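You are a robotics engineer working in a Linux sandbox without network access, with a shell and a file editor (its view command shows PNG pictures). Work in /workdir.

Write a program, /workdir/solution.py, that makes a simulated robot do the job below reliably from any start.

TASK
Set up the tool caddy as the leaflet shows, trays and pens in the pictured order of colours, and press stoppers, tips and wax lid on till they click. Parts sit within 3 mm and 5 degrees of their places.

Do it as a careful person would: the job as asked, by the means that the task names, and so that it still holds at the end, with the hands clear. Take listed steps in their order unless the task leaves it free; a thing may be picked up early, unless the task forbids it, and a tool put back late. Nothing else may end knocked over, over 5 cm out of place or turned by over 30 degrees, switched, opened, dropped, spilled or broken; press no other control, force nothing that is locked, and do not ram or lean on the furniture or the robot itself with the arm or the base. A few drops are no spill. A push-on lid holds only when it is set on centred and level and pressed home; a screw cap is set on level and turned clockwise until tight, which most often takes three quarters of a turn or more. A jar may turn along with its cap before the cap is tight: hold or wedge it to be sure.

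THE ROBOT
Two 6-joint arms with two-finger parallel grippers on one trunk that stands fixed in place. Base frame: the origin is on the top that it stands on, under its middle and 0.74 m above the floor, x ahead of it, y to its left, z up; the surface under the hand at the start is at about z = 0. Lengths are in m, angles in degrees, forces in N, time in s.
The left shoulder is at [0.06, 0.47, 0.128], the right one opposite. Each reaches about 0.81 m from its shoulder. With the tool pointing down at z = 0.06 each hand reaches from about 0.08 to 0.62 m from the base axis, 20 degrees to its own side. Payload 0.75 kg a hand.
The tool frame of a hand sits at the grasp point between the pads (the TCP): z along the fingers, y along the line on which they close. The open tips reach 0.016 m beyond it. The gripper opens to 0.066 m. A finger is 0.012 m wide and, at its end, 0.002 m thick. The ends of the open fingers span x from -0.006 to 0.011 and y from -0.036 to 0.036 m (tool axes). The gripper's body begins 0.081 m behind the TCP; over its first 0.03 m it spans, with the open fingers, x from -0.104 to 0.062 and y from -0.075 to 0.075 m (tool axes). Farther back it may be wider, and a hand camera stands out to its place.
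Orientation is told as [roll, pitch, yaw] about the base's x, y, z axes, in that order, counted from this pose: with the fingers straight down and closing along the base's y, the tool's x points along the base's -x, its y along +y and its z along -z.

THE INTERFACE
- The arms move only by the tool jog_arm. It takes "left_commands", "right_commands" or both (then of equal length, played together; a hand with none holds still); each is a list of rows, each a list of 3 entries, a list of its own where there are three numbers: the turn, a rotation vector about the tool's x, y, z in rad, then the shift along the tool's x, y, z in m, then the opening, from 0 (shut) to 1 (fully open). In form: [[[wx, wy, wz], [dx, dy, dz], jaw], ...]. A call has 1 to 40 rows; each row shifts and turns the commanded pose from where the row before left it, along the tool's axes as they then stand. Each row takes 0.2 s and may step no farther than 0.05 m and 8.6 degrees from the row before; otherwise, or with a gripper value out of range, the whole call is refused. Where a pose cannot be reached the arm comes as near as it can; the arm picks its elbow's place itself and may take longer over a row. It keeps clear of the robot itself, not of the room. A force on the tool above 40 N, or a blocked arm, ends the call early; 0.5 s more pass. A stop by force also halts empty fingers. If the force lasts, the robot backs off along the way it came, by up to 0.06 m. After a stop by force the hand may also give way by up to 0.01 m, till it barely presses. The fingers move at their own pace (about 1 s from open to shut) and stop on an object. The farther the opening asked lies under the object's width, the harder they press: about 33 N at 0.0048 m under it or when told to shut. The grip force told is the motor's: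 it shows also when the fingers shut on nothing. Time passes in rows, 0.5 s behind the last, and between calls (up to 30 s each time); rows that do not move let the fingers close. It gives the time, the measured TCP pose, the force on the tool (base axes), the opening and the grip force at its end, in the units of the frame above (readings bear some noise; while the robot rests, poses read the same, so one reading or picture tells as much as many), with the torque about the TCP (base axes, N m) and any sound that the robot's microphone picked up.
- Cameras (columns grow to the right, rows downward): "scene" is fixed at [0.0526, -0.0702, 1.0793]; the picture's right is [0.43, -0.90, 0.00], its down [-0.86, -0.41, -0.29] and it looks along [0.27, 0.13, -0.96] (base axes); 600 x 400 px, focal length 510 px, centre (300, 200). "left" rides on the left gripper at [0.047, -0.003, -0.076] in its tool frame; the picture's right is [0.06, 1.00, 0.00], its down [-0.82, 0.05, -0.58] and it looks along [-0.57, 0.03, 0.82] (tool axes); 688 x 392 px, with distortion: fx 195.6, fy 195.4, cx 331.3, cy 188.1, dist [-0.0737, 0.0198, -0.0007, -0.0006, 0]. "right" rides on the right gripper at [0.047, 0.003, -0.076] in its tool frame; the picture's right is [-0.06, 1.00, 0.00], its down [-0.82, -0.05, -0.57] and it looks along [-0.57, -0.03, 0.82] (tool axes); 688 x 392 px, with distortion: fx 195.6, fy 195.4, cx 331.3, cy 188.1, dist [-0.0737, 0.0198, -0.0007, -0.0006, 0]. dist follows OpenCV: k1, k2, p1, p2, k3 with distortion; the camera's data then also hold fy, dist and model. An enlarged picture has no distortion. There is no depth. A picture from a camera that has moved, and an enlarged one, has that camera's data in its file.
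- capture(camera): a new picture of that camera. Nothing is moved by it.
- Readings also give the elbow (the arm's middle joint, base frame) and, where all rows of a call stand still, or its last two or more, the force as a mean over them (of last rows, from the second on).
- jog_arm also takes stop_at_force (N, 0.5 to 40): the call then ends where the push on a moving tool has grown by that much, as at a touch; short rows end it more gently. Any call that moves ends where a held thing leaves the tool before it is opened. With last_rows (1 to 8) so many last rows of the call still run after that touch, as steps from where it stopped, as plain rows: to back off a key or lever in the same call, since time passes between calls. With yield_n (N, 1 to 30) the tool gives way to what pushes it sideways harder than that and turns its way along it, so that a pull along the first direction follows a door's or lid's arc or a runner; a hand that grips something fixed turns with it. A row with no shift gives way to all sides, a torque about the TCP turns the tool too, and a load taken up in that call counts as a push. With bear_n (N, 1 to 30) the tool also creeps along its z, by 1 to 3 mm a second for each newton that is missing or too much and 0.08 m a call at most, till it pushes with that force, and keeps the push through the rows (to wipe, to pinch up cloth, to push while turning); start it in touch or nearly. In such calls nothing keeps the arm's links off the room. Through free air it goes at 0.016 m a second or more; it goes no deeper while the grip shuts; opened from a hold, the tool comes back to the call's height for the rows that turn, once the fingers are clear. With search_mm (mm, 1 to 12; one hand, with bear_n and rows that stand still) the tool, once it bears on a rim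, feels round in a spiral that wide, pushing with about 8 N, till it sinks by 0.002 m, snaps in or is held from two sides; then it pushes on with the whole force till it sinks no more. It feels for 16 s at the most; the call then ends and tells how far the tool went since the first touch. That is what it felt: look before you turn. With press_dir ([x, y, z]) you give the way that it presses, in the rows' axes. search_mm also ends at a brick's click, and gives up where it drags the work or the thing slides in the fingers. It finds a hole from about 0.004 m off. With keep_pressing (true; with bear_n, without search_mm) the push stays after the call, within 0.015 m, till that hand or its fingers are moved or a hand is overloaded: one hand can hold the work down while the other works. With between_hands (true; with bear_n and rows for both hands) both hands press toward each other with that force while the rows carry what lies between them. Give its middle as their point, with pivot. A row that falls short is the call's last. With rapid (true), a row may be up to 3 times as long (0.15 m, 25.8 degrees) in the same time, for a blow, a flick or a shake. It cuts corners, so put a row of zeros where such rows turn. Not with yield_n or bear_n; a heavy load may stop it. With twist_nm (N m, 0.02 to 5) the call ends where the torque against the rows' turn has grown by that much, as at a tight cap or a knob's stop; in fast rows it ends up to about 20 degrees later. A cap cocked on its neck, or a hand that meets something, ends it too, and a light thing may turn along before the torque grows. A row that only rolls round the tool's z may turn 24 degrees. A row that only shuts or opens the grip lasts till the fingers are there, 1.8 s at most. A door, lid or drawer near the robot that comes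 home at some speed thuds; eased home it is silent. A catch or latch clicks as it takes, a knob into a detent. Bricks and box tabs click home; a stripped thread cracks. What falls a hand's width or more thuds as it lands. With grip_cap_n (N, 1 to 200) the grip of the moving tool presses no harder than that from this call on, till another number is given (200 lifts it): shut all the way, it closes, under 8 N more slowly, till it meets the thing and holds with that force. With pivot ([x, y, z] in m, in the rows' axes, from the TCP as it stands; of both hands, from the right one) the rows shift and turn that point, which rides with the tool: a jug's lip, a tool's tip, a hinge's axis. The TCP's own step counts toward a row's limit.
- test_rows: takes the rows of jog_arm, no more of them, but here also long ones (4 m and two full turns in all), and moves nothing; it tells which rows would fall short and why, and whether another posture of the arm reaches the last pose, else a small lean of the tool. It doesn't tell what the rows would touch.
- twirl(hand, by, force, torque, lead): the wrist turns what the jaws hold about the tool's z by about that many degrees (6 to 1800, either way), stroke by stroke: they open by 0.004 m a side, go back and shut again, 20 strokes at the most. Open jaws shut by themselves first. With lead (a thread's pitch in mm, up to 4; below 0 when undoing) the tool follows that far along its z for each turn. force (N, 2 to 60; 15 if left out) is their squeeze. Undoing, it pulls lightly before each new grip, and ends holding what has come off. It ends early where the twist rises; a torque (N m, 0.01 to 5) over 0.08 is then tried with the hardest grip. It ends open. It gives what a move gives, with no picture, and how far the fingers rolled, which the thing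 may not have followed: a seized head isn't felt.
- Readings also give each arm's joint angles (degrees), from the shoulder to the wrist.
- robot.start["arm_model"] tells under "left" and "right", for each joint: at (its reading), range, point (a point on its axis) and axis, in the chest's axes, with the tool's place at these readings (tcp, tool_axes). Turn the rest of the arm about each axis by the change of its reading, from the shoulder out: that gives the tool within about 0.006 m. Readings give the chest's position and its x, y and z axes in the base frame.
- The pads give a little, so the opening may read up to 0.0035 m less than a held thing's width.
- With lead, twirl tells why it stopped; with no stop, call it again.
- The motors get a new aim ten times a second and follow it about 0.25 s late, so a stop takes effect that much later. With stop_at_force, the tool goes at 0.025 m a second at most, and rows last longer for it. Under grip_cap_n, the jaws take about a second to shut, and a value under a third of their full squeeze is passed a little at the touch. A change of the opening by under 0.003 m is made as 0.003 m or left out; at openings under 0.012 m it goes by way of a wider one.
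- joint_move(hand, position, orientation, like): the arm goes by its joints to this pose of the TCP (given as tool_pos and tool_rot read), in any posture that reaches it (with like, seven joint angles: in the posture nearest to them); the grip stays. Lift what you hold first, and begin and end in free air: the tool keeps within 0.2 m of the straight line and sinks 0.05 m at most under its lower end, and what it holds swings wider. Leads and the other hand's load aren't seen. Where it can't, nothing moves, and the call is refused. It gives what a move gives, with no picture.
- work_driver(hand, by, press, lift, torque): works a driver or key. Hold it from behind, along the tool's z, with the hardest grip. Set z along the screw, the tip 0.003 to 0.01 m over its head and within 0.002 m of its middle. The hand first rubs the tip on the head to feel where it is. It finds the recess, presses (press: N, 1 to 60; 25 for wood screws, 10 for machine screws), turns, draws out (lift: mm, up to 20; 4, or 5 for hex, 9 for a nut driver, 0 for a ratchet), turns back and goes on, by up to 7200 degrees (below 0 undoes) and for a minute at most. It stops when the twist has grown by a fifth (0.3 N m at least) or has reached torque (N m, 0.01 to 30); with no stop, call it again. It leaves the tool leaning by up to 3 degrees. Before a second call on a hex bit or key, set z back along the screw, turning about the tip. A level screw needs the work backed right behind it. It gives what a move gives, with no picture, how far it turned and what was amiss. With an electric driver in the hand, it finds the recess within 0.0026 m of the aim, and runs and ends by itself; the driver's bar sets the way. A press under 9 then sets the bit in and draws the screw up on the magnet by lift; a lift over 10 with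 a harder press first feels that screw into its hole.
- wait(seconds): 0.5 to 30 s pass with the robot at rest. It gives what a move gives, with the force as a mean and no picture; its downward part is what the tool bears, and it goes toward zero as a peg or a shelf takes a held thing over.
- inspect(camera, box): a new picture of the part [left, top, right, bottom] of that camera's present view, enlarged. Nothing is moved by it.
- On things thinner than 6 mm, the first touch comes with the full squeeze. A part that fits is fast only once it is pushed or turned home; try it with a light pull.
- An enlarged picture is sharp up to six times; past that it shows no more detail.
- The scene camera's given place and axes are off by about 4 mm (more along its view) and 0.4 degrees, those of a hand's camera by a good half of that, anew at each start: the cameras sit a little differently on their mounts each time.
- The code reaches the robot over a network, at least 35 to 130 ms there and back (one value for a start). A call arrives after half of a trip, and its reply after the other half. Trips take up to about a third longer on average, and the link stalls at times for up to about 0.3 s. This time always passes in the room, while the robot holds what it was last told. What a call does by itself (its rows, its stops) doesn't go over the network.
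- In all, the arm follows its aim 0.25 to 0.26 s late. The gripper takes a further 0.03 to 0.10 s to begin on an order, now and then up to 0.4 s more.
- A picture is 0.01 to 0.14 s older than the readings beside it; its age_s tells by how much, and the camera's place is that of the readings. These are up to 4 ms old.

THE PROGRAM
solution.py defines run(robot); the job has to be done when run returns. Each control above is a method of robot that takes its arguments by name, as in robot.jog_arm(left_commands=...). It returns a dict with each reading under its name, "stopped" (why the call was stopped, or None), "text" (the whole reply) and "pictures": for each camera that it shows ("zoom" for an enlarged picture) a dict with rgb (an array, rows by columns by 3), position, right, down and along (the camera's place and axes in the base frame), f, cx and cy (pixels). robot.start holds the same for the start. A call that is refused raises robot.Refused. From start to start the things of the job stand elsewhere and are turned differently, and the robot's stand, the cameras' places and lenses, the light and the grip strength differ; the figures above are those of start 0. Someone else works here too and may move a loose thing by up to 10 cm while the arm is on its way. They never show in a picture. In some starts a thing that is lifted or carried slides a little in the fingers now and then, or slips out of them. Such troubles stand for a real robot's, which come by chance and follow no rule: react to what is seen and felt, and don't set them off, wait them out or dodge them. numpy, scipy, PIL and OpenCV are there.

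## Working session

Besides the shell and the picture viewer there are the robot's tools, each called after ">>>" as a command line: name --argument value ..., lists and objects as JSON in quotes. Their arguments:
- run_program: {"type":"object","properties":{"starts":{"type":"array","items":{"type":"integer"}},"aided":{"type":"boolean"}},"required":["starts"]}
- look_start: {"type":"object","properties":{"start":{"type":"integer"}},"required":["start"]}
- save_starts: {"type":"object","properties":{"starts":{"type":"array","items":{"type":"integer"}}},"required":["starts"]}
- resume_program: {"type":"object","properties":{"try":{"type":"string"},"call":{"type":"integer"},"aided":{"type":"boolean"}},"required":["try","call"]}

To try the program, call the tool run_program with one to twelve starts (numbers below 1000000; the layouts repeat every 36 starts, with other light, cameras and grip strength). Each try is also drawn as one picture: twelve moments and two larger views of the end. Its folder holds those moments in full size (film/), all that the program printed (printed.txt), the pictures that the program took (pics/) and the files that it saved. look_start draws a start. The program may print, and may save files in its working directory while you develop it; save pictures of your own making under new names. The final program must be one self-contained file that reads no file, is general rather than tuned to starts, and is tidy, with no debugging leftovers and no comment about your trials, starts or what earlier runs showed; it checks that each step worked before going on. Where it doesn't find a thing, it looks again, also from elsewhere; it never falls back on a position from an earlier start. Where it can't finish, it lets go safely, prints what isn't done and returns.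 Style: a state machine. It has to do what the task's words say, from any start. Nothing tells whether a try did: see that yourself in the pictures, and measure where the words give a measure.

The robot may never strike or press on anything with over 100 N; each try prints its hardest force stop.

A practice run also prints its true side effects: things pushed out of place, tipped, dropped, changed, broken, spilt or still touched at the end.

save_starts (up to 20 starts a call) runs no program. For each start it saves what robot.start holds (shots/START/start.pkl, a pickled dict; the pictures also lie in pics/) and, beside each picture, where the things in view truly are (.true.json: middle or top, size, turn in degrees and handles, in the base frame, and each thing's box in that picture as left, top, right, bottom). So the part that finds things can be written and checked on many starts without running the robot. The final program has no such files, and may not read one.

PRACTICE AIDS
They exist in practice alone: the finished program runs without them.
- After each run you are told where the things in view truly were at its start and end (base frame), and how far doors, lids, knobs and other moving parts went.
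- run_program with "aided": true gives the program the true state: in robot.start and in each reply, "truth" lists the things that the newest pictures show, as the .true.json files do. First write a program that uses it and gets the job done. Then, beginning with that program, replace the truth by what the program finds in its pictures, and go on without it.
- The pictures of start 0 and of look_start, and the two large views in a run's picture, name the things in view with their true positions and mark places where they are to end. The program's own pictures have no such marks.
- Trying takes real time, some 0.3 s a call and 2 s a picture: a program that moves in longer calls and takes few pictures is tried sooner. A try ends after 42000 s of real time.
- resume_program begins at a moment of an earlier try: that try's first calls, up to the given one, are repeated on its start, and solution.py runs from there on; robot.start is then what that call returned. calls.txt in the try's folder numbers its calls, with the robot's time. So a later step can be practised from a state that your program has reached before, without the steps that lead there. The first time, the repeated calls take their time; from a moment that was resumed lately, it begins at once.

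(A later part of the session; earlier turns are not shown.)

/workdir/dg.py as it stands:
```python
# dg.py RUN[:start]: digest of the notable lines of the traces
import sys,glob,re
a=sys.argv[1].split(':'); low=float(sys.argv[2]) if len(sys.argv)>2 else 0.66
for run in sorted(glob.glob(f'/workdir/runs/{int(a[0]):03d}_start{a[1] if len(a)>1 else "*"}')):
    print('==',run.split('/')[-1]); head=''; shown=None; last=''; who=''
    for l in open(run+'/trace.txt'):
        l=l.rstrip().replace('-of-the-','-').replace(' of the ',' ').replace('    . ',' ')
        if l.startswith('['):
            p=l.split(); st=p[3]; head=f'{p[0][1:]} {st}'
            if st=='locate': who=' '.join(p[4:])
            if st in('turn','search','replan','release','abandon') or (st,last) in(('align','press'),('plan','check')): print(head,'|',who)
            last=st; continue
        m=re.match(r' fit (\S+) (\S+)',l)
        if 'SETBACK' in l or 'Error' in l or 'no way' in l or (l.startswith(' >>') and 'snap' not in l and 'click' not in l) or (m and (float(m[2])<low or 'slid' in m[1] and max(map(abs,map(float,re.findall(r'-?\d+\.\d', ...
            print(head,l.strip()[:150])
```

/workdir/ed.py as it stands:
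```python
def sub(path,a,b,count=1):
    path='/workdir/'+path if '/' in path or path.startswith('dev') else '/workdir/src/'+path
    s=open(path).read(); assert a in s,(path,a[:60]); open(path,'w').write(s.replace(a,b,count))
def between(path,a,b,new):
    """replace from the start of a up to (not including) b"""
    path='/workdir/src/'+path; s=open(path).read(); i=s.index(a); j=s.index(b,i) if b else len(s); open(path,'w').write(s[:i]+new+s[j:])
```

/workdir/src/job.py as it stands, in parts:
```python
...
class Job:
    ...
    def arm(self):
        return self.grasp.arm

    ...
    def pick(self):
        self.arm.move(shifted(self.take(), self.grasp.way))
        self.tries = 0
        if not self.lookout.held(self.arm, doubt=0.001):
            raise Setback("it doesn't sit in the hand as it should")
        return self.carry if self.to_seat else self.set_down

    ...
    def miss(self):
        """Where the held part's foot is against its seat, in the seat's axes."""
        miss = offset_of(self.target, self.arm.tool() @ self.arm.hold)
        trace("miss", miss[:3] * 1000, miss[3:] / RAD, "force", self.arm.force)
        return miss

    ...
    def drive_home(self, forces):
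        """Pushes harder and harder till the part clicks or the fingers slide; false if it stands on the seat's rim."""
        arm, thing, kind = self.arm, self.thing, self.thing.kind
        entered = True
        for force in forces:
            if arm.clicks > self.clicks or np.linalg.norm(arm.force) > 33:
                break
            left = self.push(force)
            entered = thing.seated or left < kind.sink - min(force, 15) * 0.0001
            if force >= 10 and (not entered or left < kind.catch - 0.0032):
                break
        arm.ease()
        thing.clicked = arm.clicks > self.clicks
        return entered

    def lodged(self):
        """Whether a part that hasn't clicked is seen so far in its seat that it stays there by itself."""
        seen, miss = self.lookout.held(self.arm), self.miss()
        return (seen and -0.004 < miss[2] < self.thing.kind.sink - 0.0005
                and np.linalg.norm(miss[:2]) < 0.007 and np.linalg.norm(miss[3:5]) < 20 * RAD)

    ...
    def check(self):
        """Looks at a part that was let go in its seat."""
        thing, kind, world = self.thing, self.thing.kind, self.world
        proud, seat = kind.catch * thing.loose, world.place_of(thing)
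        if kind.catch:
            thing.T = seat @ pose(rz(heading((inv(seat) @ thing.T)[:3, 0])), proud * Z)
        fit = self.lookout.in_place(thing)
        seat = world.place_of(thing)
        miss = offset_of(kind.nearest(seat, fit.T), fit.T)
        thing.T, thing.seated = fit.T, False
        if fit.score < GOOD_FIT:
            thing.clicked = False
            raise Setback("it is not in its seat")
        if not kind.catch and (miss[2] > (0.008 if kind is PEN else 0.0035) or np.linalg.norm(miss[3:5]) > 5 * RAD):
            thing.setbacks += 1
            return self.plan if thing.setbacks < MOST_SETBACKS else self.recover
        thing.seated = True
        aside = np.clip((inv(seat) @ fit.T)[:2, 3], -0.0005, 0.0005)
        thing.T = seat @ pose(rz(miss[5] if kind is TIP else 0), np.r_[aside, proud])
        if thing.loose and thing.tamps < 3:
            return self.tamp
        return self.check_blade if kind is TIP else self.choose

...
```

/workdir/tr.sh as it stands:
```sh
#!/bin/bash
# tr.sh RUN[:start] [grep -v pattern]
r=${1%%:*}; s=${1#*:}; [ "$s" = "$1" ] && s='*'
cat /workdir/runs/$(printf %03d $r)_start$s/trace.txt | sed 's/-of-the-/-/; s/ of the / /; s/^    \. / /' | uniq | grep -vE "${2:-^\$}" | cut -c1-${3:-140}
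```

```bash
cd /workdir && cat > e1.py <<'EOF'
from ed import *
sub('src/job.py','''            if arm.clicks > self.clicks or np.linalg.norm(arm.force) > 33:
                break
''','''            if arm.clicks > self.clicks:
                break
''')
sub('src/job.py','''            if force >= 10 and (not entered or left < kind.catch - 0.0032):
''','''            if force >= 10 and (not entered or left < kind.catch - 0.0032 or np.linalg.norm(arm.force) > 33):
''')
sub('src/job.py','''-0.004 < miss[2] < self.thing.kind.sink - 0.0005
''','''-0.004 < miss[2] < min(self.thing.kind.sink - 0.0005, 0.011)
''')
sub('src/job.py','''        if not kind.catch and (miss[2] > (0.008 if kind is PEN else 0.0035) or np.linalg.norm(miss[3:5]) > 5 * RAD):
''','''        amiss = miss[2] > (0.008 if kind is PEN else 0.0035 + proud / 2) or np.linalg.norm(miss[3:5]) > 5 * RAD
        if amiss and not thing.clicked and kind is not TIP:
''')
sub('src/job.py','''        self.tries = 0
        if not self.lookout.held''','''        self.tries = self.thing.tamps = 0
        if not self.lookout.held''')
EOF
python e1.py; for s in 3024 3061 3098 3135; do ./tr.sh 55:$s "move|settle" 120 | grep -B1 "\] tamp" | grep seated; done | sort -k2.5 | cut -c1-90; sed -n '/    def drive_home/,/    def check_blade/p' src/job.py
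```

```text
 fit 133_seated-lid-wax-pot 0.88 [-1.2 -0.3 3.0][0.2 0.1 0.9]
 fit 137_seated-lid-wax-pot 0.89 [-0.7 0.7 3.0][0.2 0.4 0.1]
 fit 128_seated-lid-wax-pot 0.90 [-1.2 1.6 3.0][0.0 0.6 0.0]
 fit 139_seated-lid-wax-pot 0.96 [1.7 -0.3 2.7][0.0 0.3 0.5]
 fit 120_seated-stopper-blue-tray 0.84 [-0.3 0.3 1.8][0.2 0.2 0.7]
 fit 111_seated-stopper-blue-tray 0.88 [-0.4 0.1 2.2][1.6 -0.5 1.5]
 fit 120_seated-stopper-blue-tray 0.88 [-0.8 1.7 1.9][0.5 1.4 -1.8]
 fit 116_seated-stopper-blue-tray 0.91 [0.8 -0.2 2.3][1.1 0.0 -1.0]
 fit 082_seated-stopper-green-tray 0.84 [-1.6 1.2 2.4][0.2 -0.2 0.1]
 fit 082_seated-stopper-green-tray 0.89 [-0.4 2.2 2.5][0.2 1.2 -2.3]
 fit 082_seated-stopper-green-tray 0.90 [-0.5 -0.0 2.5][-0.2 -0.1 0.4]
 fit 077_seated-stopper-green-tray 0.91 [-0.5 -0.2 2.2][-0.0 -0.2 -0.1]
 fit 106_seated-stopper-pink-tray 0.91 [0.0 0.9 2.0][0.1 0.1 -0.1]
 fit 110_seated-stopper-pink-tray 0.92 [-1.1 0.3 2.9][0.5 0.2 1.5]
 fit 097_seated-stopper-pink-tray 0.93 [-1.8 0.4 1.8][0.3 -0.1 -0.6]
 fit 102_seated-stopper-pink-tray 0.94 [-0.4 -0.6 2.0][0.0 0.1 -0.4]
 fit 096_seated-stopper-white-tray 0.86 [-0.8 0.9 1.9][-0.0 -0.4 0.8]
 fit 087_seated-stopper-white-tray 0.90 [-1.2 0.5 2.6][0.1 0.3 -0.7]
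 fit 092_seated-stopper-white-tray 0.92 [0.8 0.4 2.2][0.1 -0.4 0.4]
 fit 092_seated-stopper-white-tray 0.93 [-0.8 -0.3 2.2][-0.1 0.1 0.2]
 fit 180_seated-tip-orange-pen 0.89 [0.5 -1.4 7.6][-0.8 0.6 -1.1]
 fit 193_seated-tip-orange-pen 0.91 [0.4 -0.2 5.4][0.3 0.8 1.1]
 fit 174_seated-tip-purple-pen 0.88 [-0.1 -0.3 4.7][0.4 0.9 -0.7]
 fit 169_seated-tip-purple-pen 0.88 [0.1 -0.0 6.9][0.4 -1.1 0.6]
 fit 168_seated-tip-purple-pen 0.88 [0.3 -0.0 4.1][0.2 -0.2 1.5]
 fit 168_seated-tip-purple-pen 0.89 [0.2 -0.1 7.5][0.4 -1.1 0.4]
 fit 177_seated-tip-purple-pen 0.92 [1.1 0.5 6.2][0.6 -0.4 0.3]
 fit 215_seated-tip-teal-pen 0.88 [-0.7 -0.7 8.4][1.2 0.1 -0.2]
 fit 212_seated-tip-teal-pen 0.88 [0.5 -0.4 5.4][1.3 -0.3 -0.3]
 fit 195_seated-tip-teal-pen 0.89 [0.3 -0.5 7.3][0.5 0.2 0.4]
 fit 191_seated-tip-teal-pen 0.90 [-0.6 -1.2 6.2][0.8 1.0 -0.2]
    def drive_home(self, forces):
        """Pushes harder and harder till the part clicks or the fingers slide; false if it stands on the seat's rim."""
        arm, thing, kind = self.arm, self.thing, self.thing.kind
        entered = True
        for force in forces:
            if arm.clicks > self.clicks:
                break
            left = self.push(force)
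            entered = thing.seated or left < kind.sink - min(force, 15) * 0.0001
            if force >= 10 and (not entered or left < kind.catch - 0.0032 or np.linalg.norm(arm.force) > 33):
                break
        arm.ease()
        thing.clicked = arm.clicks > self.clicks
        return entered

    def lodged(self):
        """Whether a part that hasn't clicked is seen so far in its seat that it stays there by itself."""
        seen, miss = self.lookout.held(self.arm), self.miss()
        return (seen and -0.004 < miss[2] < min(self.thing.kind.sink - 0.0005, 0.011)
                and np.linalg.norm(miss[:2]) < 0.007 and np.linalg.norm(miss[3:5]) < 20 * RAD)

    def press(self):
        kind = self.thing.kind
        if kind.catch:
            entered = self.drive_home(PUSHES)
            stays = self.thing.clicked or entered and self.lodged()
        else:
            stays = self.push(4) < (0.006 if kind is PEN else 0.003)
            self.arm.ease()
        if not stays:
            return self.withdraw
        self.let_go((kind.sink + 0.03) * Z)
        return self.check

    def withdraw(self):
        """Lifts the part for a new try; a tip, which may stick on its nib, too little to draw the pen out."""
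        arm, kind = self.arm, self.thing.kind
        left = self.miss()[2]
        self.lookout.held(arm)
        heights = max(left, self.miss()[2]), kind.sink + (0.008 if kind is TIP else OVER_SEAT)
        if np.linalg.norm(self.miss()[3:5]) < 20 * RAD:
            arm.move(*(shifted(self.target, height * Z) @ inv(arm.hold) for height in heights))
        else:
            arm.move(shifted(arm.tool(), (kind.sink + OVER_SEAT - left) * Z))
        self.tries += 1
        if self.tries > MOST_TRIES:
            raise Setback("it doesn't go home")
        return self.align

    def tamp(self):
        """Presses a part that is lodged in its seat home with the fingers' ends, which can't slide on it."""
        thing = self.thing
        thing.tamps += 1
        picks = Planner(self.world, thing).picks(thing.kind.tamps)
        self.take_again(g for down in (-0.96, -0.85) for _, g in picks if g.G[2, 2] < down)
        self.arm.hold = shifted(self.arm.hold, -TAMP_GAP * Z)
        self.target = thing.kind.nearest(self.world.place_of(thing), thing.T)
        self.drive_home(HARD_PUSHES)
        self.let_go(self.grasp.way)
        return self.check

    def take_again(self, options):
        """Closes the hand on a part in its seat with the first of these grasps."""
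        self.grasp = next(options, None)
        if self.grasp is None:
            raise Setback("no hand can get at it in its seat")
        self.take()

    def check(self):
        """Looks at a part that was let go in its seat."""
        thing, kind, world = self.thing, self.thing.kind, self.world
        proud, seat = kind.catch * thing.loose, world.place_of(thing)
        if kind.catch:
            thing.T = seat @ pose(rz(heading((inv(seat) @ thing.T)[:3, 0])), proud * Z)
        fit = self.lookout.in_place(thing)
        seat = world.place_of(thing)
        miss = offset_of(kind.nearest(seat, fit.T), fit.T)
        thing.T, thing.seated = fit.T, False
        if fit.score < GOOD_FIT:
            thing.clicked = False
            raise Setback("it is not in its seat")
        amiss = miss[2] > (0.008 if kind is PEN else 0.0035 + proud / 2) or np.linalg.norm(miss[3:5]) > 5 * RAD
        if amiss and not thing.clicked and kind is not TIP:
            thing.setbacks += 1
            return self.plan if thing.setbacks < MOST_SETBACKS else self.recover
        thing.seated = True
        aside = np.clip((inv(seat) @ fit.T)[:2, 3], -0.0005, 0.0005)
        thing.T = seat @ pose(rz(miss[5] if kind is TIP else 0), np.r_[aside, proud])
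        if thing.loose and thing.tamps < 3:
            return self.tamp
        return self.check_blade if kind is TIP else self.choose

    def check_blade(self):
```

>>> resume_program --try "052_start2472" --call 591

```text
start 2472: the program ran to its end; ended at 1016 s after 38 calls; force stops 0; side effects: none; picture: runs/057_start2472/film.png
truly, at the start (base frame, m): tool caddy middle [0.33, -0.02, 0.017], turned -90.0 degrees; spouted tray middle [0.5, 0.326, 0.009], turned -115.0 degrees; spouted tray middle [0.144, -0.015, 0.009], turned -173.0 degrees; spouted tray middle [0.142, 0.307, 0.009], turned 40.0 degrees; spouted tray middle [0.245, 0.214, 0.009], turned -11.0 degrees; resin pen middle [0.2, -0.379, 0.019], turned -120.0 degrees; resin pen middle [0.249, -0.295, 0.019], turned -120.0 degrees; resin pen middle [0.224, -0.338, 0.019], turned -120.0 degrees; wax pot middle [0.474, -0.104, 0.011], turned 117.0 degrees; spout stopper middle [0.466, 0.405, 0.005], turned -145.0 degrees; spout stopper middle [0.349, 0.331, 0.005], turned -64.0 degrees; spout stopper middle [0.31, 0.216, 0.005], turned 165.0 degrees; spout stopper middle [0.358, 0.182, 0.005], turned -33.0 degrees; placer tip middle [0.213, -0.046, 0.007], turned 62.0 degrees; placer tip middle [0.408, -0.407, 0.007], turned 77.0 degrees; placer tip middle [0.472, -0.263, 0.007], turned -111.0 degrees
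truly, at the end (base frame, m): tool caddy middle [0.33, -0.02, 0.017], turned -90.0 degrees; spouted tray middle [0.303, 0.076, 0.021], turned -90.0 degrees; spouted tray middle [0.304, 0.012, 0.021], turned -89.0 degrees; spouted tray middle [0.304, -0.052, 0.021], turned -90.0 degrees; spouted tray middle [0.305, -0.116, 0.021], turned -90.0 degrees; resin pen middle [0.388, 0.076, 0.068], turned -158.0 degrees; resin pen middle [0.388, 0.017, 0.068], turned -159.0 degrees; resin pen middle [0.388, -0.044, 0.068], turned 115.0 degrees; wax pot middle [0.388, -0.115, 0.023], turned -64.0 degrees; spout stopper middle [0.341, 0.013, 0.029], turned 90.0 degrees; spout stopper middle [0.341, -0.052, 0.029], turned 90.0 degrees; spout stopper middle [0.342, -0.116, 0.029], turned -90.0 degrees; spout stopper middle [0.34, 0.076, 0.029], turned 90.0 degrees; placer tip middle [0.388, -0.044, 0.129], turned -89.0 degrees; placer tip middle [0.388, 0.016, 0.129], turned -91.0 degrees; placer tip middle [0.388, 0.076, 0.129], turned -90.0 degrees
The caddy is set up.
```

```bash
cd /workdir && ./tr.sh 57 "move|settle" 130 | head -40; echo '{"halt":"sum(t.setbacks for t in job.world.things)+job.setbacks>7"}' > conf.json; rm -rf src_bak3; cp -r src src_bak3; python -c "print([3024+37*k for k in range(4,16)])"; df -h /workdir | tail -1
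```

```text
[591 t=958 cpu=0] press 
 miss [0.2 -0.0 7.1] [0.3 -0.3 -0.5] force [-3.8 -2.9 6.1]
 miss [-0.7 -1.3 7.4] [-0.2 0.1 0.0] force [-4.2 -2.2 5.4]
 miss [0.0 -0.6 7.1] [0.2 0.1 -0.3] force [-0.5 -1.2 10.4]
[594 t=962 cpu=0] withdraw 
 miss [-0.5 -0.1 7.4] [0.6 0.3 -0.4] force [3.1 1.0 -0.8]
 fit 174_held-tip-teal-pen 0.85 [0.0 0.0 0.0][0.2 0.1 0.1]
 miss [-0.4 -0.1 7.4] [0.6 0.1 -0.3] force [3.1 1.0 -0.8]
[596 t=964 cpu=0] align 
 fit 175_held-tip-teal-pen 0.84 [-0.0 0.0 0.0][-0.0 0.0 -0.1]
 fit 176_caddy 0.95 [0.6 1.4 -0.6][-0.1 -0.3 0.2]
 fit 177_caddy 0.88 [-0.5 -1.7 0.3][0.3 0.2 -0.2]
 fit 177_host-teal-pen 0.82 [-0.1 2.0 0.0][0.9 0.1 -0.0]
[599 t=964 cpu=1] insert tip teal pen
 miss [-0.0 -1.0 7.1] [-0.1 -0.0 -0.3] force [1.2 0.6 2.7]
 miss [1.0 -0.5 6.0] [-0.4 -0.5 0.2] force [1.2 0.0 5.6]
[608 t=977 cpu=1] press 
 miss [1.0 -0.5 6.0] [-0.4 -0.5 0.2] force [1.2 0.0 5.6]
 miss [-1.3 1.1 5.4] [-0.1 0.0 -0.1] force [2.1 1.6 2.2]
 miss [-0.8 1.0 4.7] [-0.2 -0.2 0.0] force [-4.7 -3.6 8.9]
 miss [-0.4 0.5 3.5] [-0.1 -0.1 0.0] force [-3.8 -2.6 13.4]
 miss [-0.1 -2.3 2.5] [-0.7 0.1 -0.3] force [-0.5 -1.3 18.7]
 >> heard: snap
 miss [-1.1 0.1 -1.5] [-0.3 0.4 -0.1] force [1.4 2.1 21.9]
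[616 t=989 cpu=1] check tip teal pen
 fit 178_caddy 0.88 [0.1 1.6 -0.2][-0.0 -0.1 0.2]
 fit 178_seated-tip-teal-pen 0.93 [-0.1 -1.6 1.5][0.7 -0.3 2.4]
[618 t=992 cpu=1] check_blade 
 fit 179_seated-tip-teal-pen 0.86 [-0.6 -0.3 0.1][0.9 0.0 1.4]
 askew 1.42
[620 t=996 cpu=1] choose 
[620 t=996 cpu=1] review 
 fit 180_caddy 0.89 [-0.6 -0.4 -0.7][-0.1 0.0 -0.1]
 fit 180_seated-green-tray 0.95 [-0.1 -0.0 -0.6][-0.4 -0.2 -0.3]
 fit 180_seated-white-tray 0.96 [0.2 0.5 -0.8][0.9 -0.2 0.6]
 fit 180_seated-pink-tray 0.97 [0.1 -0.7 -0.3][-0.6 -0.1 0.1]
 fit 180_seated-blue-tray 0.90 [0.8 -0.4 -0.4][-0.4 -0.6 0.4]
 fit 180_seated-stopper-green-tray 0.94 [-1.0 -0.2 0.1][-1.3 -0.1 1.7]
 fit 180_seated-stopper-white-tray 0.92 [-1.4 1.3 1.0][2.2 0.5 2.7]
 fit 180_seated-stopper-pink-tray 0.88 [-1.5 -1.1 1.9][-1.8 -0.4 -1.9]
[3172, 3209, 3246, 3283, 3320, 3357, 3394, 3431, 3468, 3505, 3542, 3579]
/dev/vda        252G   18G   64G  22% /
```

>>> run_program --starts '[3172,3209,3246,3283,3320,3357,3394,3431,3468,3505,3542,3579]'

```text
start 3172: the program ran to its end; ended at 1081 s after 631 calls; force stops 0; side effects: none; picture: runs/058_start3172/film.png
truly, at the start (base frame, m): tool caddy middle [0.314, -0.059, 0.017], turned -90.0 degrees; spouted tray middle [0.4, 0.243, 0.009], turned 52.0 degrees; spouted tray middle [0.284, 0.277, 0.009], turned 132.0 degrees; spouted tray middle [0.406, 0.355, 0.009], turned -162.0 degrees; spouted tray middle [0.158, 0.17, 0.009], turned -86.0 degrees; resin pen middle [0.417, -0.405, 0.019], turned -63.0 degrees; resin pen middle [0.373, -0.317, 0.019], turned -63.0 degrees; resin pen middle [0.396, -0.362, 0.019], turned -63.0 degrees; wax pot middle [0.443, -0.185, 0.011], turned -20.0 degrees; spout stopper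 middle [0.336, 0.41, 0.005], turned -13.0 degrees; spout stopper middle [0.22, 0.422, 0.005], turned -119.0 degrees; spout stopper middle [0.408, 0.147, 0.005], turned -10.0 degrees; spout stopper middle [0.548, 0.33, 0.005], turned 37.0 degrees; placer tip middle [0.177, -0.198, 0.007], turned 97.0 degrees; placer tip middle [0.229, -0.332, 0.007], turned -93.0 degrees; placer tip middle [0.266, -0.292, 0.007], turned 77.0 degrees
truly, at the end (base frame, m): tool caddy middle [0.314, -0.059, 0.017], turned -90.0 degrees; spouted tray middle [0.289, 0.037, 0.021], turned -90.0 degrees; spouted tray middle [0.288, -0.026, 0.021], turned -91.0 degrees; spouted tray middle [0.288, -0.091, 0.021], turned -90.0 degrees; spouted tray middle [0.288, -0.154, 0.021], turned -90.0 degrees; resin pen middle [0.372, 0.037, 0.068], turned -161.0 degrees; resin pen middle [0.372, -0.023, 0.068], turned -170.0 degrees; resin pen middle [0.372, -0.083, 0.068], turned 65.0 degrees; wax pot middle [0.372, -0.154, 0.023], turned 100.0 degrees; spout stopper middle [0.325, -0.154, 0.029], turned -90.0 degrees; spout stopper middle [0.325, -0.027, 0.029], turned 89.0 degrees; spout stopper middle [0.325, -0.091, 0.029], turned 90.0 degrees; spout stopper middle [0.326, 0.037, 0.029], turned 90.0 degrees; placer tip middle [0.372, -0.023, 0.129], turned -91.0 degrees; placer tip middle [0.372, 0.037, 0.129], turned 89.0 degrees; placer tip middle [0.372, -0.083, 0.129], turned -91.0 degrees
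The caddy is set up.

start 3209: the program ran to its end; ended at 1159 s after 723 calls; force stops 0; side effects: none; picture: runs/058_start3209/film.png
truly, at the start (base frame, m): tool caddy middle [0.241, 0.197, 0.017], turned 1.0 degrees; spouted tray middle [0.23, 0.511, 0.009], turned -115.0 degrees; spouted tray middle [0.395, 0.51, 0.009], turned -6.0 degrees; spouted tray middle [0.463, 0.608, 0.009], turned 106.0 degrees; spouted tray middle [0.03, 0.27, 0.009], turned 175.0 degrees; resin pen middle [0.239, -0.12, 0.019], turned -102.0 degrees; resin pen middle [0.26, -0.024, 0.019], turned -102.0 degrees; resin pen middle [0.249, -0.073, 0.019], turned -102.0 degrees; wax pot middle [0.4, 0.072, 0.011], turned 0.0 degrees; spout stopper middle [0.276, 0.416, 0.005], turned -124.0 degrees; spout stopper middle [0.37, 0.704, 0.005], turned -179.0 degrees; spout stopper middle [0.205, 0.385, 0.005], turned 51.0 degrees; placer tip middle [0.341, 0.333, 0.007], turned -120.0 degrees; placer tip middle [0.334, -0.175, 0.007], turned 175.0 degrees; placer tip middle [0.466, -0.158, 0.007], turned 17.0 degrees; wax pot lid middle [0.295, 0.049, 0.006], turned -42.0 degrees
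truly, at the end (base frame, m): tool caddy middle [0.241, 0.197, 0.017], turned 1.0 degrees; spouted tray middle [0.146, 0.17, 0.021], turned 1.0 degrees; spouted tray middle [0.21, 0.171, 0.021], turned 1.0 degrees; spouted tray middle [0.274, 0.171, 0.021], turned 1.0 degrees; spouted tray middle [0.338, 0.173, 0.021], turned 1.0 degrees; resin pen middle [0.144, 0.254, 0.068], turned -143.0 degrees; resin pen middle [0.205, 0.255, 0.068], turned 159.0 degrees; resin pen middle [0.264, 0.255, 0.068], turned -161.0 degrees; wax pot middle [0.336, 0.257, 0.023], turned -72.0 degrees; spout stopper middle [0.338, 0.21, 0.029], turned 1.0 degrees; spout stopper middle [0.146, 0.207, 0.029], turned -179.0 degrees; spout stopper middle [0.273, 0.208, 0.029], turned -179.0 degrees; spout stopper middle [0.21, 0.208, 0.029], turned 1.0 degrees; placer tip middle [0.144, 0.254, 0.129], turned -180.0 degrees; placer tip middle [0.205, 0.255, 0.13], turned -180.0 degrees; placer tip middle [0.264, 0.255, 0.129], turned 1.0 degrees
The caddy is set up.

start 3246: the program ran to its end; ended at 1099 s after 683 calls; force stops 0; side effects: none; picture: runs/058_start3246/film.png
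truly, at the start (base frame, m): tool caddy middle [0.312, 0.034, 0.017], turned -11.0 degrees; spouted tray middle [0.285, 0.214, 0.009], turned 172.0 degrees; spouted tray middle [0.432, 0.211, 0.009], turned 174.0 degrees; spouted tray middle [0.312, 0.363, 0.009], turned -34.0 degrees; spouted tray middle [0.087, 0.158, 0.009], turned 132.0 degrees; resin pen middle [0.379, -0.352, 0.019], turned -104.0 degrees; resin pen middle [0.402, -0.257, 0.019], turned -104.0 degrees; resin pen middle [0.39, -0.305, 0.019], turned -104.0 degrees; wax pot middle [0.121, -0.078, 0.011], turned 154.0 degrees; spout stopper middle [0.351, 0.225, 0.005], turned 101.0 degrees; spout stopper middle [0.355, 0.176, 0.005], turned -2.0 degrees; spout stopper middle [0.418, 0.355, 0.005], turned -55.0 degrees; spout stopper middle [0.203, 0.368, 0.005], turned -78.0 degrees; placer tip middle [0.263, -0.103, 0.007], turned -49.0 degrees; placer tip middle [0.166, -0.187, 0.007], turned 154.0 degrees; placer tip middle [0.489, -0.297, 0.007], turned 69.0 degrees
truly, at the end (base frame, m): tool caddy middle [0.312, 0.034, 0.017], turned -11.0 degrees; spouted tray middle [0.213, 0.027, 0.021], turned -11.0 degrees; spouted tray middle [0.276, 0.014, 0.021], turned -11.0 degrees; spouted tray middle [0.339, 0.002, 0.021], turned -11.0 degrees; spouted tray middle [0.401, -0.01, 0.021], turned -11.0 degrees; resin pen middle [0.229, 0.11, 0.068], turned -153.0 degrees; resin pen middle [0.288, 0.099, 0.068], turned 145.0 degrees; resin pen middle [0.346, 0.087, 0.068], turned 178.0 degrees; wax pot middle [0.417, 0.072, 0.023], turned 155.0 degrees; spout stopper middle [0.283, 0.051, 0.029], turned -11.0 degrees; spout stopper middle [0.22, 0.063, 0.029], turned -11.0 degrees; spout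 stopper middle [0.346, 0.039, 0.029], turned -11.0 degrees; spout stopper middle [0.408, 0.027, 0.029], turned -11.0 degrees; placer tip middle [0.346, 0.087, 0.129], turned -13.0 degrees; placer tip middle [0.288, 0.099, 0.13], turned 169.0 degrees; placer tip middle [0.229, 0.11, 0.129], turned -11.0 degrees
pink tray: it has moved
The caddy is set up.

start 3283: the program ran to its end; ended at 1044 s after 642 calls; force stops 0; side effects: none; picture: runs/058_start3283/film.png
truly, at the start (base frame, m): tool caddy middle [0.258, 0.087, 0.017], turned 28.0 degrees; spouted tray middle [0.466, 0.097, 0.009], turned -176.0 degrees; spouted tray middle [0.369, 0.547, 0.009], turned 93.0 degrees; spouted tray middle [0.59, 0.363, 0.009], turned 173.0 degrees; spouted tray middle [0.195, 0.327, 0.009], turned 93.0 degrees; resin pen middle [0.283, -0.238, 0.019], turned -101.0 degrees; resin pen middle [0.301, -0.142, 0.019], turned -101.0 degrees; resin pen middle [0.292, -0.191, 0.019], turned -101.0 degrees; wax pot middle [0.464, -0.075, 0.011], turned -80.0 degrees; spout stopper middle [0.395, 0.284, 0.005], turned -49.0 degrees; spout stopper middle [0.456, 0.256, 0.005], turned -161.0 degrees; spout stopper middle [0.489, 0.384, 0.005], turned -138.0 degrees; spout stopper middle [0.335, 0.425, 0.005], turned 22.0 degrees; placer tip middle [0.477, 0.002, 0.007], turned 58.0 degrees; placer tip middle [0.198, -0.175, 0.007], turned 131.0 degrees; placer tip middle [0.447, -0.163, 0.007], turned 40.0 degrees
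truly, at the end (base frame, m): tool caddy middle [0.258, 0.087, 0.017], turned 28.0 degrees; spouted tray middle [0.184, 0.019, 0.021], turned 28.0 degrees; spouted tray middle [0.241, 0.049, 0.021], turned 28.0 degrees; spouted tray middle [0.298, 0.079, 0.021], turned 28.0 degrees; spouted tray middle [0.355, 0.108, 0.021], turned 28.0 degrees; resin pen middle [0.146, 0.093, 0.068], turned -162.0 degrees; resin pen middle [0.199, 0.121, 0.068], turned -136.0 degrees; resin pen middle [0.252, 0.149, 0.068], turned -175.0 degrees; wax pot middle [0.317, 0.183, 0.023], turned -7.0 degrees; spout stopper middle [0.281, 0.111, 0.029], turned -152.0 degrees; spout stopper middle [0.167, 0.052, 0.029], turned 27.0 degrees; spout stopper middle [0.224, 0.082, 0.029], turned -152.0 degrees; spout stopper middle [0.338, 0.14, 0.029], turned -152.0 degrees; placer tip middle [0.199, 0.121, 0.129], turned 27.0 degrees; placer tip middle [0.252, 0.149, 0.129], turned -153.0 degrees; placer tip middle [0.146, 0.093, 0.13], turned -151.0 degrees
The caddy is set up.

start 3320: the program ran to its end; ended at 994 s after 587 calls; force stops 0; side effects: none; picture: runs/058_start3320/film.png
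truly, at the start (base frame, m): tool caddy middle [0.28, 0.03, 0.017], turned -90.0 degrees; spouted tray middle [0.127, 0.306, 0.009], turned -104.0 degrees; spouted tray middle [0.331, 0.3, 0.009], turned -123.0 degrees; spouted tray middle [0.29, 0.406, 0.009], turned -92.0 degrees; spouted tray middle [0.109, 0.047, 0.009], turned -151.0 degrees; resin pen middle [0.226, -0.301, 0.019], turned -100.0 degrees; resin pen middle [0.243, -0.205, 0.019], turned -100.0 degrees; resin pen middle [0.234, -0.254, 0.019], turned -100.0 degrees; spout stopper middle [0.4, 0.09, 0.005], turned -26.0 degrees; spout stopper middle [0.467, 0.394, 0.005], turned 124.0 degrees; spout stopper middle [0.395, 0.384, 0.005], turned -96.0 degrees; spout stopper middle [0.428, 0.299, 0.005], turned -149.0 degrees; placer tip middle [0.415, 0.022, 0.007], turned -117.0 degrees; placer tip middle [0.398, -0.349, 0.007], turned -138.0 degrees; placer tip middle [0.41, -0.229, 0.007], turned -101.0 degrees; wax pot lid middle [0.153, -0.051, 0.006], turned -32.0 degrees
truly, at the end (base frame, m): tool caddy middle [0.28, 0.03, 0.017], turned -90.0 degrees; spouted tray middle [0.254, 0.125, 0.021], turned -90.0 degrees; spouted tray middle [0.255, 0.061, 0.021], turned -90.0 degrees; spouted tray middle [0.255, -0.003, 0.021], turned -90.0 degrees; spouted tray middle [0.255, -0.067, 0.021], turned -90.0 degrees; resin pen middle [0.338, 0.126, 0.068], turned 115.0 degrees; resin pen middle [0.339, 0.066, 0.068], turned 98.0 degrees; resin pen middle [0.338, 0.006, 0.068], turned 67.0 degrees; wax pot middle [0.339, -0.066, 0.023], turned 138.0 degrees; spout stopper middle [0.292, 0.061, 0.029], turned 90.0 degrees; spout stopper middle [0.292, -0.067, 0.029], turned 90.0 degrees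; spout stopper middle [0.292, -0.003, 0.029], turned 90.0 degrees; spout stopper middle [0.291, 0.125, 0.029], turned 90.0 degrees; placer tip middle [0.338, 0.006, 0.129], turned -90.0 degrees; placer tip middle [0.339, 0.066, 0.129], turned -90.0 degrees; placer tip middle [0.338, 0.126, 0.129], turned -91.0 degrees
The caddy is set up.

start 3357: the program ran to its end; ended at 947 s after 584 calls; force stops 0; side effects: none; picture: runs/058_start3357/film.png
truly, at the start (base frame, m): tool caddy middle [0.25, -0.066, 0.017], turned -172.0 degrees; spouted tray middle [0.346, 0.302, 0.009], turned -71.0 degrees; spouted tray middle [0.461, 0.121, 0.009], turned -9.0 degrees; spouted tray middle [0.495, 0.407, 0.009], turned -119.0 degrees; spouted tray middle [0.304, 0.17, 0.009], turned -91.0 degrees; resin pen middle [0.236, -0.4, 0.019], turned -105.0 degrees; resin pen middle [0.261, -0.306, 0.019], turned -105.0 degrees; resin pen middle [0.248, -0.354, 0.019], turned -105.0 degrees; wax pot middle [0.19, -0.221, 0.011], turned -102.0 degrees; spout stopper middle [0.219, 0.144, 0.005], turned -100.0 degrees; spout stopper middle [0.247, 0.102, 0.005], turned 124.0 degrees; spout stopper middle [0.443, -0.049, 0.005], turned -6.0 degrees; spout stopper middle [0.318, 0.089, 0.005], turned 167.0 degrees; placer tip middle [0.398, 0.162, 0.007], turned -108.0 degrees; placer tip middle [0.266, -0.246, 0.007], turned 86.0 degrees; wax pot lid middle [0.137, 0.091, 0.006], turned -24.0 degrees
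truly, at the end (base frame, m): tool caddy middle [0.25, -0.066, 0.017], turned -172.0 degrees; spouted tray middle [0.341, -0.026, 0.021], turned -172.0 degrees; spouted tray middle [0.278, -0.036, 0.021], turned -172.0 degrees; spouted tray middle [0.215, -0.045, 0.021], turned -172.0 degrees; spouted tray middle [0.151, -0.054, 0.021], turned -172.0 degrees; resin pen middle [0.353, -0.11, 0.068], turned 116.0 degrees; resin pen middle [0.294, -0.119, 0.068], turned 37.0 degrees; resin pen middle [0.235, -0.127, 0.068], turned -149.0 degrees; wax pot middle [0.163, -0.138, 0.023], turned -156.0 degrees; spout stopper middle [0.22, -0.082, 0.029], turned 9.0 degrees; spout stopper middle [0.283, -0.073, 0.029], turned 8.0 degrees; spout stopper middle [0.156, -0.091, 0.029], turned -172.0 degrees; spout stopper middle [0.346, -0.063, 0.029], turned 8.0 degrees; placer tip middle [0.295, -0.119, 0.13], turned -172.0 degrees; placer tip middle [0.235, -0.127, 0.129], turned -173.0 degrees; placer tip middle [0.353, -0.11, 0.129], turned -171.0 degrees
white tray: it has moved
The caddy is set up.

start 3394: the program ran to its end; ended at 996 s after 617 calls; force stops 0; side effects: none; picture: runs/058_start3394/film.png
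truly, at the start (base frame, m): tool caddy middle [0.365, -0.003, 0.017], turned -100.0 degrees; spouted tray middle [0.52, 0.391, 0.009], turned 59.0 degrees; spouted tray middle [0.371, 0.266, 0.009], turned 75.0 degrees; spouted tray middle [0.395, 0.463, 0.009], turned 127.0 degrees; spouted tray middle [0.178, 0.105, 0.009], turned -51.0 degrees; resin pen middle [0.242, -0.397, 0.019], turned -82.0 degrees; resin pen middle [0.228, -0.3, 0.019], turned -82.0 degrees; resin pen middle [0.235, -0.35, 0.019], turned -82.0 degrees; wax pot middle [0.209, -0.17, 0.011], turned 129.0 degrees; spout stopper middle [0.269, 0.199, 0.005], turned -143.0 degrees; spout stopper middle [0.461, 0.214, 0.005], turned -179.0 degrees; spout stopper middle [0.333, 0.348, 0.005], turned -10.0 degrees; spout stopper middle [0.161, 0.204, 0.005], turned 40.0 degrees; placer tip middle [0.204, -0.064, 0.007], turned 124.0 degrees; placer tip middle [0.29, -0.238, 0.007], turned 49.0 degrees; placer tip middle [0.41, -0.37, 0.007], turned 61.0 degrees
truly, at the end (base frame, m): tool caddy middle [0.365, -0.003, 0.017], turned -100.0 degrees; spouted tray middle [0.358, 0.096, 0.021], turned -101.0 degrees; spouted tray middle [0.346, 0.033, 0.021], turned -101.0 degrees; spouted tray middle [0.334, -0.03, 0.021], turned -100.0 degrees; spouted tray middle [0.323, -0.092, 0.021], turned -100.0 degrees; resin pen middle [0.44, 0.081, 0.068], turned 101.0 degrees; resin pen middle [0.429, 0.022, 0.068], turned 102.0 degrees; resin pen middle [0.418, -0.037, 0.068], turned 90.0 degrees; wax pot middle [0.405, -0.107, 0.023], turned 171.0 degrees; spout stopper middle [0.394, 0.09, 0.029], turned 80.0 degrees; spout stopper middle [0.382, 0.026, 0.029], turned 80.0 degrees; spout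 stopper middle [0.359, -0.099, 0.029], turned 80.0 degrees; spout stopper middle [0.37, -0.037, 0.029], turned 79.0 degrees; placer tip middle [0.429, 0.022, 0.129], turned -101.0 degrees; placer tip middle [0.44, 0.081, 0.129], turned 79.0 degrees; placer tip middle [0.418, -0.037, 0.129], turned -102.0 degrees
The caddy is set up.

start 3431: the program ran to its end; ended at 972 s after 598 calls; force stops 0; side effects: none; picture: runs/058_start3431/film.png
truly, at the start (base frame, m): tool caddy middle [0.33, 0.08, 0.017], turned -90.0 degrees; spouted tray middle [0.068, 0.181, 0.009], turned 39.0 degrees; spouted tray middle [0.6, 0.4, 0.009], turned -61.0 degrees; spouted tray middle [0.221, 0.483, 0.009], turned 148.0 degrees; spouted tray middle [0.332, 0.321, 0.009], turned 148.0 degrees; resin pen middle [0.314, -0.307, 0.019], turned -85.0 degrees; resin pen middle [0.305, -0.21, 0.019], turned -85.0 degrees; resin pen middle [0.31, -0.26, 0.019], turned -85.0 degrees; wax pot middle [0.32, -0.105, 0.011], turned 160.0 degrees; spout stopper middle [0.506, 0.289, 0.005], turned -125.0 degrees; spout stopper middle [0.439, 0.436, 0.005], turned -149.0 degrees; spout stopper middle [0.464, 0.215, 0.005], turned 5.0 degrees; spout stopper middle [0.426, 0.341, 0.005], turned 17.0 degrees; placer tip middle [0.46, 0.08, 0.007], turned 58.0 degrees; placer tip middle [0.409, -0.221, 0.007], turned 143.0 degrees; placer tip middle [0.211, -0.198, 0.007], turned 101.0 degrees
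truly, at the end (base frame, m): tool caddy middle [0.33, 0.08, 0.017], turned -90.0 degrees; spouted tray middle [0.305, 0.176, 0.021], turned -90.0 degrees; spouted tray middle [0.305, 0.112, 0.021], turned -90.0 degrees; spouted tray middle [0.305, 0.048, 0.021], turned -90.0 degrees; spouted tray middle [0.304, -0.016, 0.021], turned -90.0 degrees; resin pen middle [0.388, 0.176, 0.068], turned 157.0 degrees; resin pen middle [0.388, 0.116, 0.068], turned 172.0 degrees; resin pen middle [0.388, 0.056, 0.068], turned 95.0 degrees; wax pot middle [0.389, -0.016, 0.023], turned 21.0 degrees; spout stopper middle [0.342, 0.112, 0.029], turned 90.0 degrees; spout stopper middle [0.341, -0.016, 0.029], turned 90.0 degrees; spout stopper middle [0.342, 0.176, 0.029], turned 90.0 degrees; spout stopper middle [0.342, 0.048, 0.029], turned 90.0 degrees; placer tip middle [0.388, 0.116, 0.129], turned -89.0 degrees; placer tip middle [0.388, 0.176, 0.129], turned -90.0 degrees; placer tip middle [0.388, 0.056, 0.129], turned -91.0 degrees
The caddy is set up.

start 3468: the program ran to its end; ended at 1052 s after 631 calls; force stops 0; side effects: none; picture: runs/058_start3468/film.png
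truly, at the start (base frame, m): tool caddy middle [0.342, -0.012, 0.017], turned -87.0 degrees; spouted tray middle [0.382, 0.282, 0.009], turned -53.0 degrees; spouted tray middle [0.169, 0.194, 0.009], turned -178.0 degrees; spouted tray middle [0.178, 0.328, 0.009], turned 18.0 degrees; spouted tray middle [0.154, -0.001, 0.009], turned 86.0 degrees; resin pen middle [0.226, -0.351, 0.019], turned -117.0 degrees; resin pen middle [0.271, -0.263, 0.019], turned -117.0 degrees; resin pen middle [0.248, -0.308, 0.019], turned -117.0 degrees; wax pot middle [0.467, -0.144, 0.011], turned -85.0 degrees; spout stopper middle [0.486, -0.087, 0.005], turned -90.0 degrees; spout stopper middle [0.549, 0.224, 0.005], turned -177.0 degrees; spout stopper middle [0.363, 0.163, 0.005], turned 49.0 degrees; spout stopper middle [0.519, 0.172, 0.005], turned 59.0 degrees; placer tip middle [0.315, -0.184, 0.007], turned -105.0 degrees; placer tip middle [0.386, -0.341, 0.007], turned -59.0 degrees; placer tip middle [0.394, -0.482, 0.007], turned -84.0 degrees
truly, at the end (base frame, m): tool caddy middle [0.342, -0.012, 0.017], turned -87.0 degrees; spouted tray middle [0.31, 0.082, 0.021], turned -87.0 degrees; spouted tray middle [0.314, 0.018, 0.021], turned -87.0 degrees; spouted tray middle [0.318, -0.046, 0.021], turned -87.0 degrees; spouted tray middle [0.322, -0.109, 0.021], turned -87.0 degrees; resin pen middle [0.394, 0.087, 0.068], turned 175.0 degrees; resin pen middle [0.397, 0.027, 0.068], turned 116.0 degrees; resin pen middle [0.401, -0.033, 0.068], turned 70.0 degrees; wax pot middle [0.406, -0.105, 0.023], turned -168.0 degrees; spout stopper middle [0.359, -0.107, 0.029], turned 93.0 degrees; spout stopper middle [0.347, 0.084, 0.029], turned 93.0 degrees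; spout stopper middle [0.351, 0.02, 0.029], turned 93.0 degrees; spout stopper middle [0.355, -0.044, 0.029], turned 93.0 degrees; placer tip middle [0.401, -0.033, 0.129], turned -88.0 degrees; placer tip middle [0.397, 0.027, 0.129], turned -88.0 degrees; placer tip middle [0.394, 0.087, 0.129], turned -87.0 degrees
The caddy is set up.

start 3505: the program ran to its end; ended at 990 s after 599 calls; force stops 0; side effects: none; picture: runs/058_start3505/film.png
truly, at the start (base frame, m): tool caddy middle [0.331, -0.042, 0.017], turned -91.0 degrees; spouted tray middle [0.389, 0.214, 0.009], turned 26.0 degrees; spouted tray middle [0.463, 0.094, 0.009], turned 178.0 degrees; spouted tray middle [0.569, 0.308, 0.009], turned 110.0 degrees; spouted tray middle [0.121, 0.289, 0.009], turned 162.0 degrees; resin pen middle [0.24, -0.375, 0.019], turned -114.0 degrees; resin pen middle [0.279, -0.285, 0.019], turned -114.0 degrees; resin pen middle [0.259, -0.331, 0.019], turned -114.0 degrees; wax pot middle [0.208, -0.186, 0.011], turned -104.0 degrees; spout stopper middle [0.324, 0.149, 0.005], turned -1.0 degrees; spout stopper middle [0.265, 0.173, 0.005], turned -50.0 degrees; spout stopper middle [0.332, 0.312, 0.005], turned 78.0 degrees; spout stopper middle [0.267, 0.298, 0.005], turned -127.0 degrees; placer tip middle [0.32, -0.223, 0.007], turned -155.0 degrees; placer tip middle [0.475, -0.319, 0.007], turned 47.0 degrees; placer tip middle [0.381, -0.29, 0.007], turned -176.0 degrees
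truly, at the end (base frame, m): tool caddy middle [0.331, -0.042, 0.017], turned -91.0 degrees; spouted tray middle [0.307, 0.054, 0.021], turned -91.0 degrees; spouted tray middle [0.306, -0.01, 0.021], turned -91.0 degrees; spouted tray middle [0.305, -0.074, 0.021], turned -91.0 degrees; spouted tray middle [0.304, -0.138, 0.021], turned -91.0 degrees; resin pen middle [0.391, 0.053, 0.068], turned 100.0 degrees; resin pen middle [0.39, -0.007, 0.068], turned 68.0 degrees; resin pen middle [0.389, -0.067, 0.068], turned 84.0 degrees; wax pot middle [0.388, -0.14, 0.023], turned 147.0 degrees; spout stopper middle [0.343, -0.01, 0.029], turned 89.0 degrees; spout stopper middle [0.342, -0.075, 0.029], turned 89.0 degrees; spout stopper middle [0.341, -0.138, 0.029], turned 89.0 degrees; spout stopper middle [0.344, 0.053, 0.029], turned 89.0 degrees; placer tip middle [0.389, -0.067, 0.129], turned -91.0 degrees; placer tip middle [0.391, 0.053, 0.129], turned -91.0 degrees; placer tip middle [0.39, -0.007, 0.129], turned -91.0 degrees
The caddy is set up.

start 3542: the program ran to its end; ended at 1033 s after 603 calls; force stops 0; side effects: none; picture: runs/058_start3542/film.png
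truly, at the start (base frame, m): tool caddy middle [0.28, 0.03, 0.017], turned -90.0 degrees; spouted tray middle [0.446, 0.479, 0.009], turned 100.0 degrees; spouted tray middle [0.419, 0.348, 0.009], turned -31.0 degrees; spouted tray middle [0.269, 0.468, 0.009], turned -99.0 degrees; spouted tray middle [0.203, 0.231, 0.009], turned -64.0 degrees; resin pen middle [0.257, -0.319, 0.019], turned -90.0 degrees; resin pen middle [0.257, -0.221, 0.019], turned -90.0 degrees; resin pen middle [0.257, -0.271, 0.019], turned -90.0 degrees; wax pot middle [0.084, 0.011, 0.011], turned -96.0 degrees; spout stopper middle [0.4, 0.187, 0.005], turned -7.0 degrees; spout stopper middle [0.282, 0.388, 0.005], turned 46.0 degrees; spout stopper middle [0.31, 0.202, 0.005], turned -162.0 degrees; spout stopper middle [0.391, -0.008, 0.005], turned 106.0 degrees; placer tip middle [0.286, -0.156, 0.007], turned -152.0 degrees; placer tip middle [0.285, -0.402, 0.007], turned -110.0 degrees; placer tip middle [0.085, -0.24, 0.007], turned 62.0 degrees
truly, at the end (base frame, m): tool caddy middle [0.28, 0.03, 0.017], turned -90.0 degrees; spouted tray middle [0.254, 0.126, 0.021], turned -90.0 degrees; spouted tray middle [0.254, 0.061, 0.021], turned -90.0 degrees; spouted tray middle [0.255, -0.002, 0.021], turned -90.0 degrees; spouted tray middle [0.255, -0.066, 0.021], turned -90.0 degrees; resin pen middle [0.338, 0.126, 0.068], turned 113.0 degrees; resin pen middle [0.338, 0.066, 0.068], turned 124.0 degrees; resin pen middle [0.338, 0.006, 0.068], turned 66.0 degrees; wax pot middle [0.338, -0.066, 0.023], turned -8.0 degrees; spout stopper middle [0.291, 0.126, 0.029], turned 90.0 degrees; spout stopper middle [0.292, -0.002, 0.029], turned 90.0 degrees; spout stopper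 middle [0.292, -0.066, 0.029], turned 90.0 degrees; spout stopper middle [0.291, 0.061, 0.029], turned 90.0 degrees; placer tip middle [0.338, 0.006, 0.129], turned -91.0 degrees; placer tip middle [0.338, 0.126, 0.129], turned -89.0 degrees; placer tip middle [0.339, 0.066, 0.129], turned 91.0 degrees
The caddy is set up.

start 3579: the program ran to its end; ended at 1088 s after 650 calls; force stops 0; side effects: none; picture: runs/058_start3579/film.png
truly, at the start (base frame, m): tool caddy middle [0.349, 0.023, 0.017], turned -95.0 degrees; spouted tray middle [0.427, 0.316, 0.009], turned -153.0 degrees; spouted tray middle [0.321, 0.247, 0.009], turned 156.0 degrees; spouted tray middle [0.256, 0.368, 0.009], turned -80.0 degrees; spouted tray middle [0.302, 0.495, 0.009], turned -36.0 degrees; resin pen middle [0.349, -0.349, 0.019], turned -84.0 degrees; resin pen middle [0.339, -0.252, 0.019], turned -84.0 degrees; resin pen middle [0.344, -0.301, 0.019], turned -84.0 degrees; wax pot middle [0.181, 0.123, 0.011], turned 65.0 degrees; spout stopper middle [0.45, 0.423, 0.005], turned 102.0 degrees; spout stopper middle [0.083, 0.111, 0.005], turned -35.0 degrees; spout stopper middle [0.444, 0.206, 0.005], turned -123.0 degrees; spout stopper middle [0.204, 0.271, 0.005], turned 135.0 degrees; placer tip middle [0.18, -0.062, 0.007], turned 144.0 degrees; placer tip middle [0.531, -0.207, 0.007], turned 179.0 degrees; placer tip middle [0.531, -0.279, 0.007], turned 31.0 degrees
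truly, at the end (base frame, m): tool caddy middle [0.349, 0.023, 0.017], turned -95.0 degrees; spouted tray middle [0.332, 0.12, 0.021], turned -95.0 degrees; spouted tray middle [0.326, 0.056, 0.021], turned -95.0 degrees; spouted tray middle [0.321, -0.007, 0.021], turned -95.0 degrees; spouted tray middle [0.314, -0.071, 0.021], turned -95.0 degrees; resin pen middle [0.415, 0.113, 0.068], turned 107.0 degrees; resin pen middle [0.41, 0.053, 0.068], turned 128.0 degrees; resin pen middle [0.405, -0.006, 0.068], turned 76.0 degrees; wax pot middle [0.398, -0.078, 0.023], turned 178.0 degrees; spout stopper middle [0.351, -0.075, 0.029], turned 85.0 degrees; spout stopper middle [0.369, 0.117, 0.029], turned 85.0 degrees; spout stopper middle [0.363, 0.053, 0.029], turned 85.0 degrees; spout stopper middle [0.358, -0.011, 0.029], turned 85.0 degrees; placer tip middle [0.405, -0.006, 0.129], turned -96.0 degrees; placer tip middle [0.415, 0.113, 0.129], turned -95.0 degrees; placer tip middle [0.41, 0.053, 0.129], turned -96.0 degrees
The caddy is set up.
```

```bash
cd /workdir; sed -i "s/'turn','search'/'turn','tamp','withdraw','search'/" dg.py; python dg.py 58 | grep -v "review fit.* 0.00 "
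```

```text
== 058_start3172
170 replan | blue tray
== 058_start3209
552 tamp | tip purple pen
704 turn | tip teal pen
== 058_start3246
128 pick fit 058_lying-pink-tray 0.19 [-0.1 -1.2 -0.1][0.0 0.0 -1.3]
128 pick SETBACK pink tray it has moved at take:110 < pick:132 call 130
169 align fit 071_held-blue-tray 0.65 [0.4 -0.1 -0.2][-0.2 0.2 -0.4]
169 align fit 071_slid-blue-tray 0.94 [-0.2 -1.5 -4.4][-6.1 1.2 -0.2]
170 replan | blue tray
211 withdraw | stopper green tray
369 align fit 125_host-wax-pot 0.00 [0.0 0.0 0.0][0.0 0.0 0.0]
587 turn | tip orange pen
599 turn | tip orange pen
== 058_start3283
593 turn | tip orange pen
== 058_start3320
== 058_start3357
137 pick fit 060_lying-white-tray 0.53 [0.5 -0.1 0.1][-0.0 -0.2 -0.7]
137 pick SETBACK white tray it has moved at take:110 < pick:132 call 139
440 align fit 141_slid-orange-pen 0.90 [-0.3 0.8 3.8][-0.5 -0.5 8.7]
441 replan | orange pen
== 058_start3394
472 replan | teal pen
== 058_start3431
306 tamp | stopper blue tray
333 replan | wax pot
589 review fit 178_seated-wax-pot 0.52 [-1.4 -0.2 5.6][4.0 -4.3 1.3]
== 058_start3468
618 review fit 183_seated-wax-pot 0.57 [0.4 0.8 1.4][-4.7 -5.2 0.3]
== 058_start3505
523 turn | tip purple pen
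== 058_start3542
82 align fit 045_held-green-tray 0.59 [0.1 -0.7 -0.3][-0.1 1.1 -0.1]
82 align fit 045_slid-green-tray 0.95 [-1.3 -0.1 -6.4][-0.1 6.6 -0.2]
83 replan | green tray
113 align fit 054_slid-white-tray 0.95 [-0.7 0.1 -3.2][0.5 3.5 -0.1]
285 align fit 097_held-stopper-pink-tray 0.49 [0.2 0.3 -0.0][0.3 -0.7 0.2]
285 align fit 097_slid-stopper-pink-tray 0.88 [5.5 0.2 -2.7][0.3 -4.4 -0.1]
549 align fit 165_host-orange-pen 0.00 [0.0 0.0 0.0][0.0 0.0 0.0]
== 058_start3579
590 tamp | tip orange pen
```

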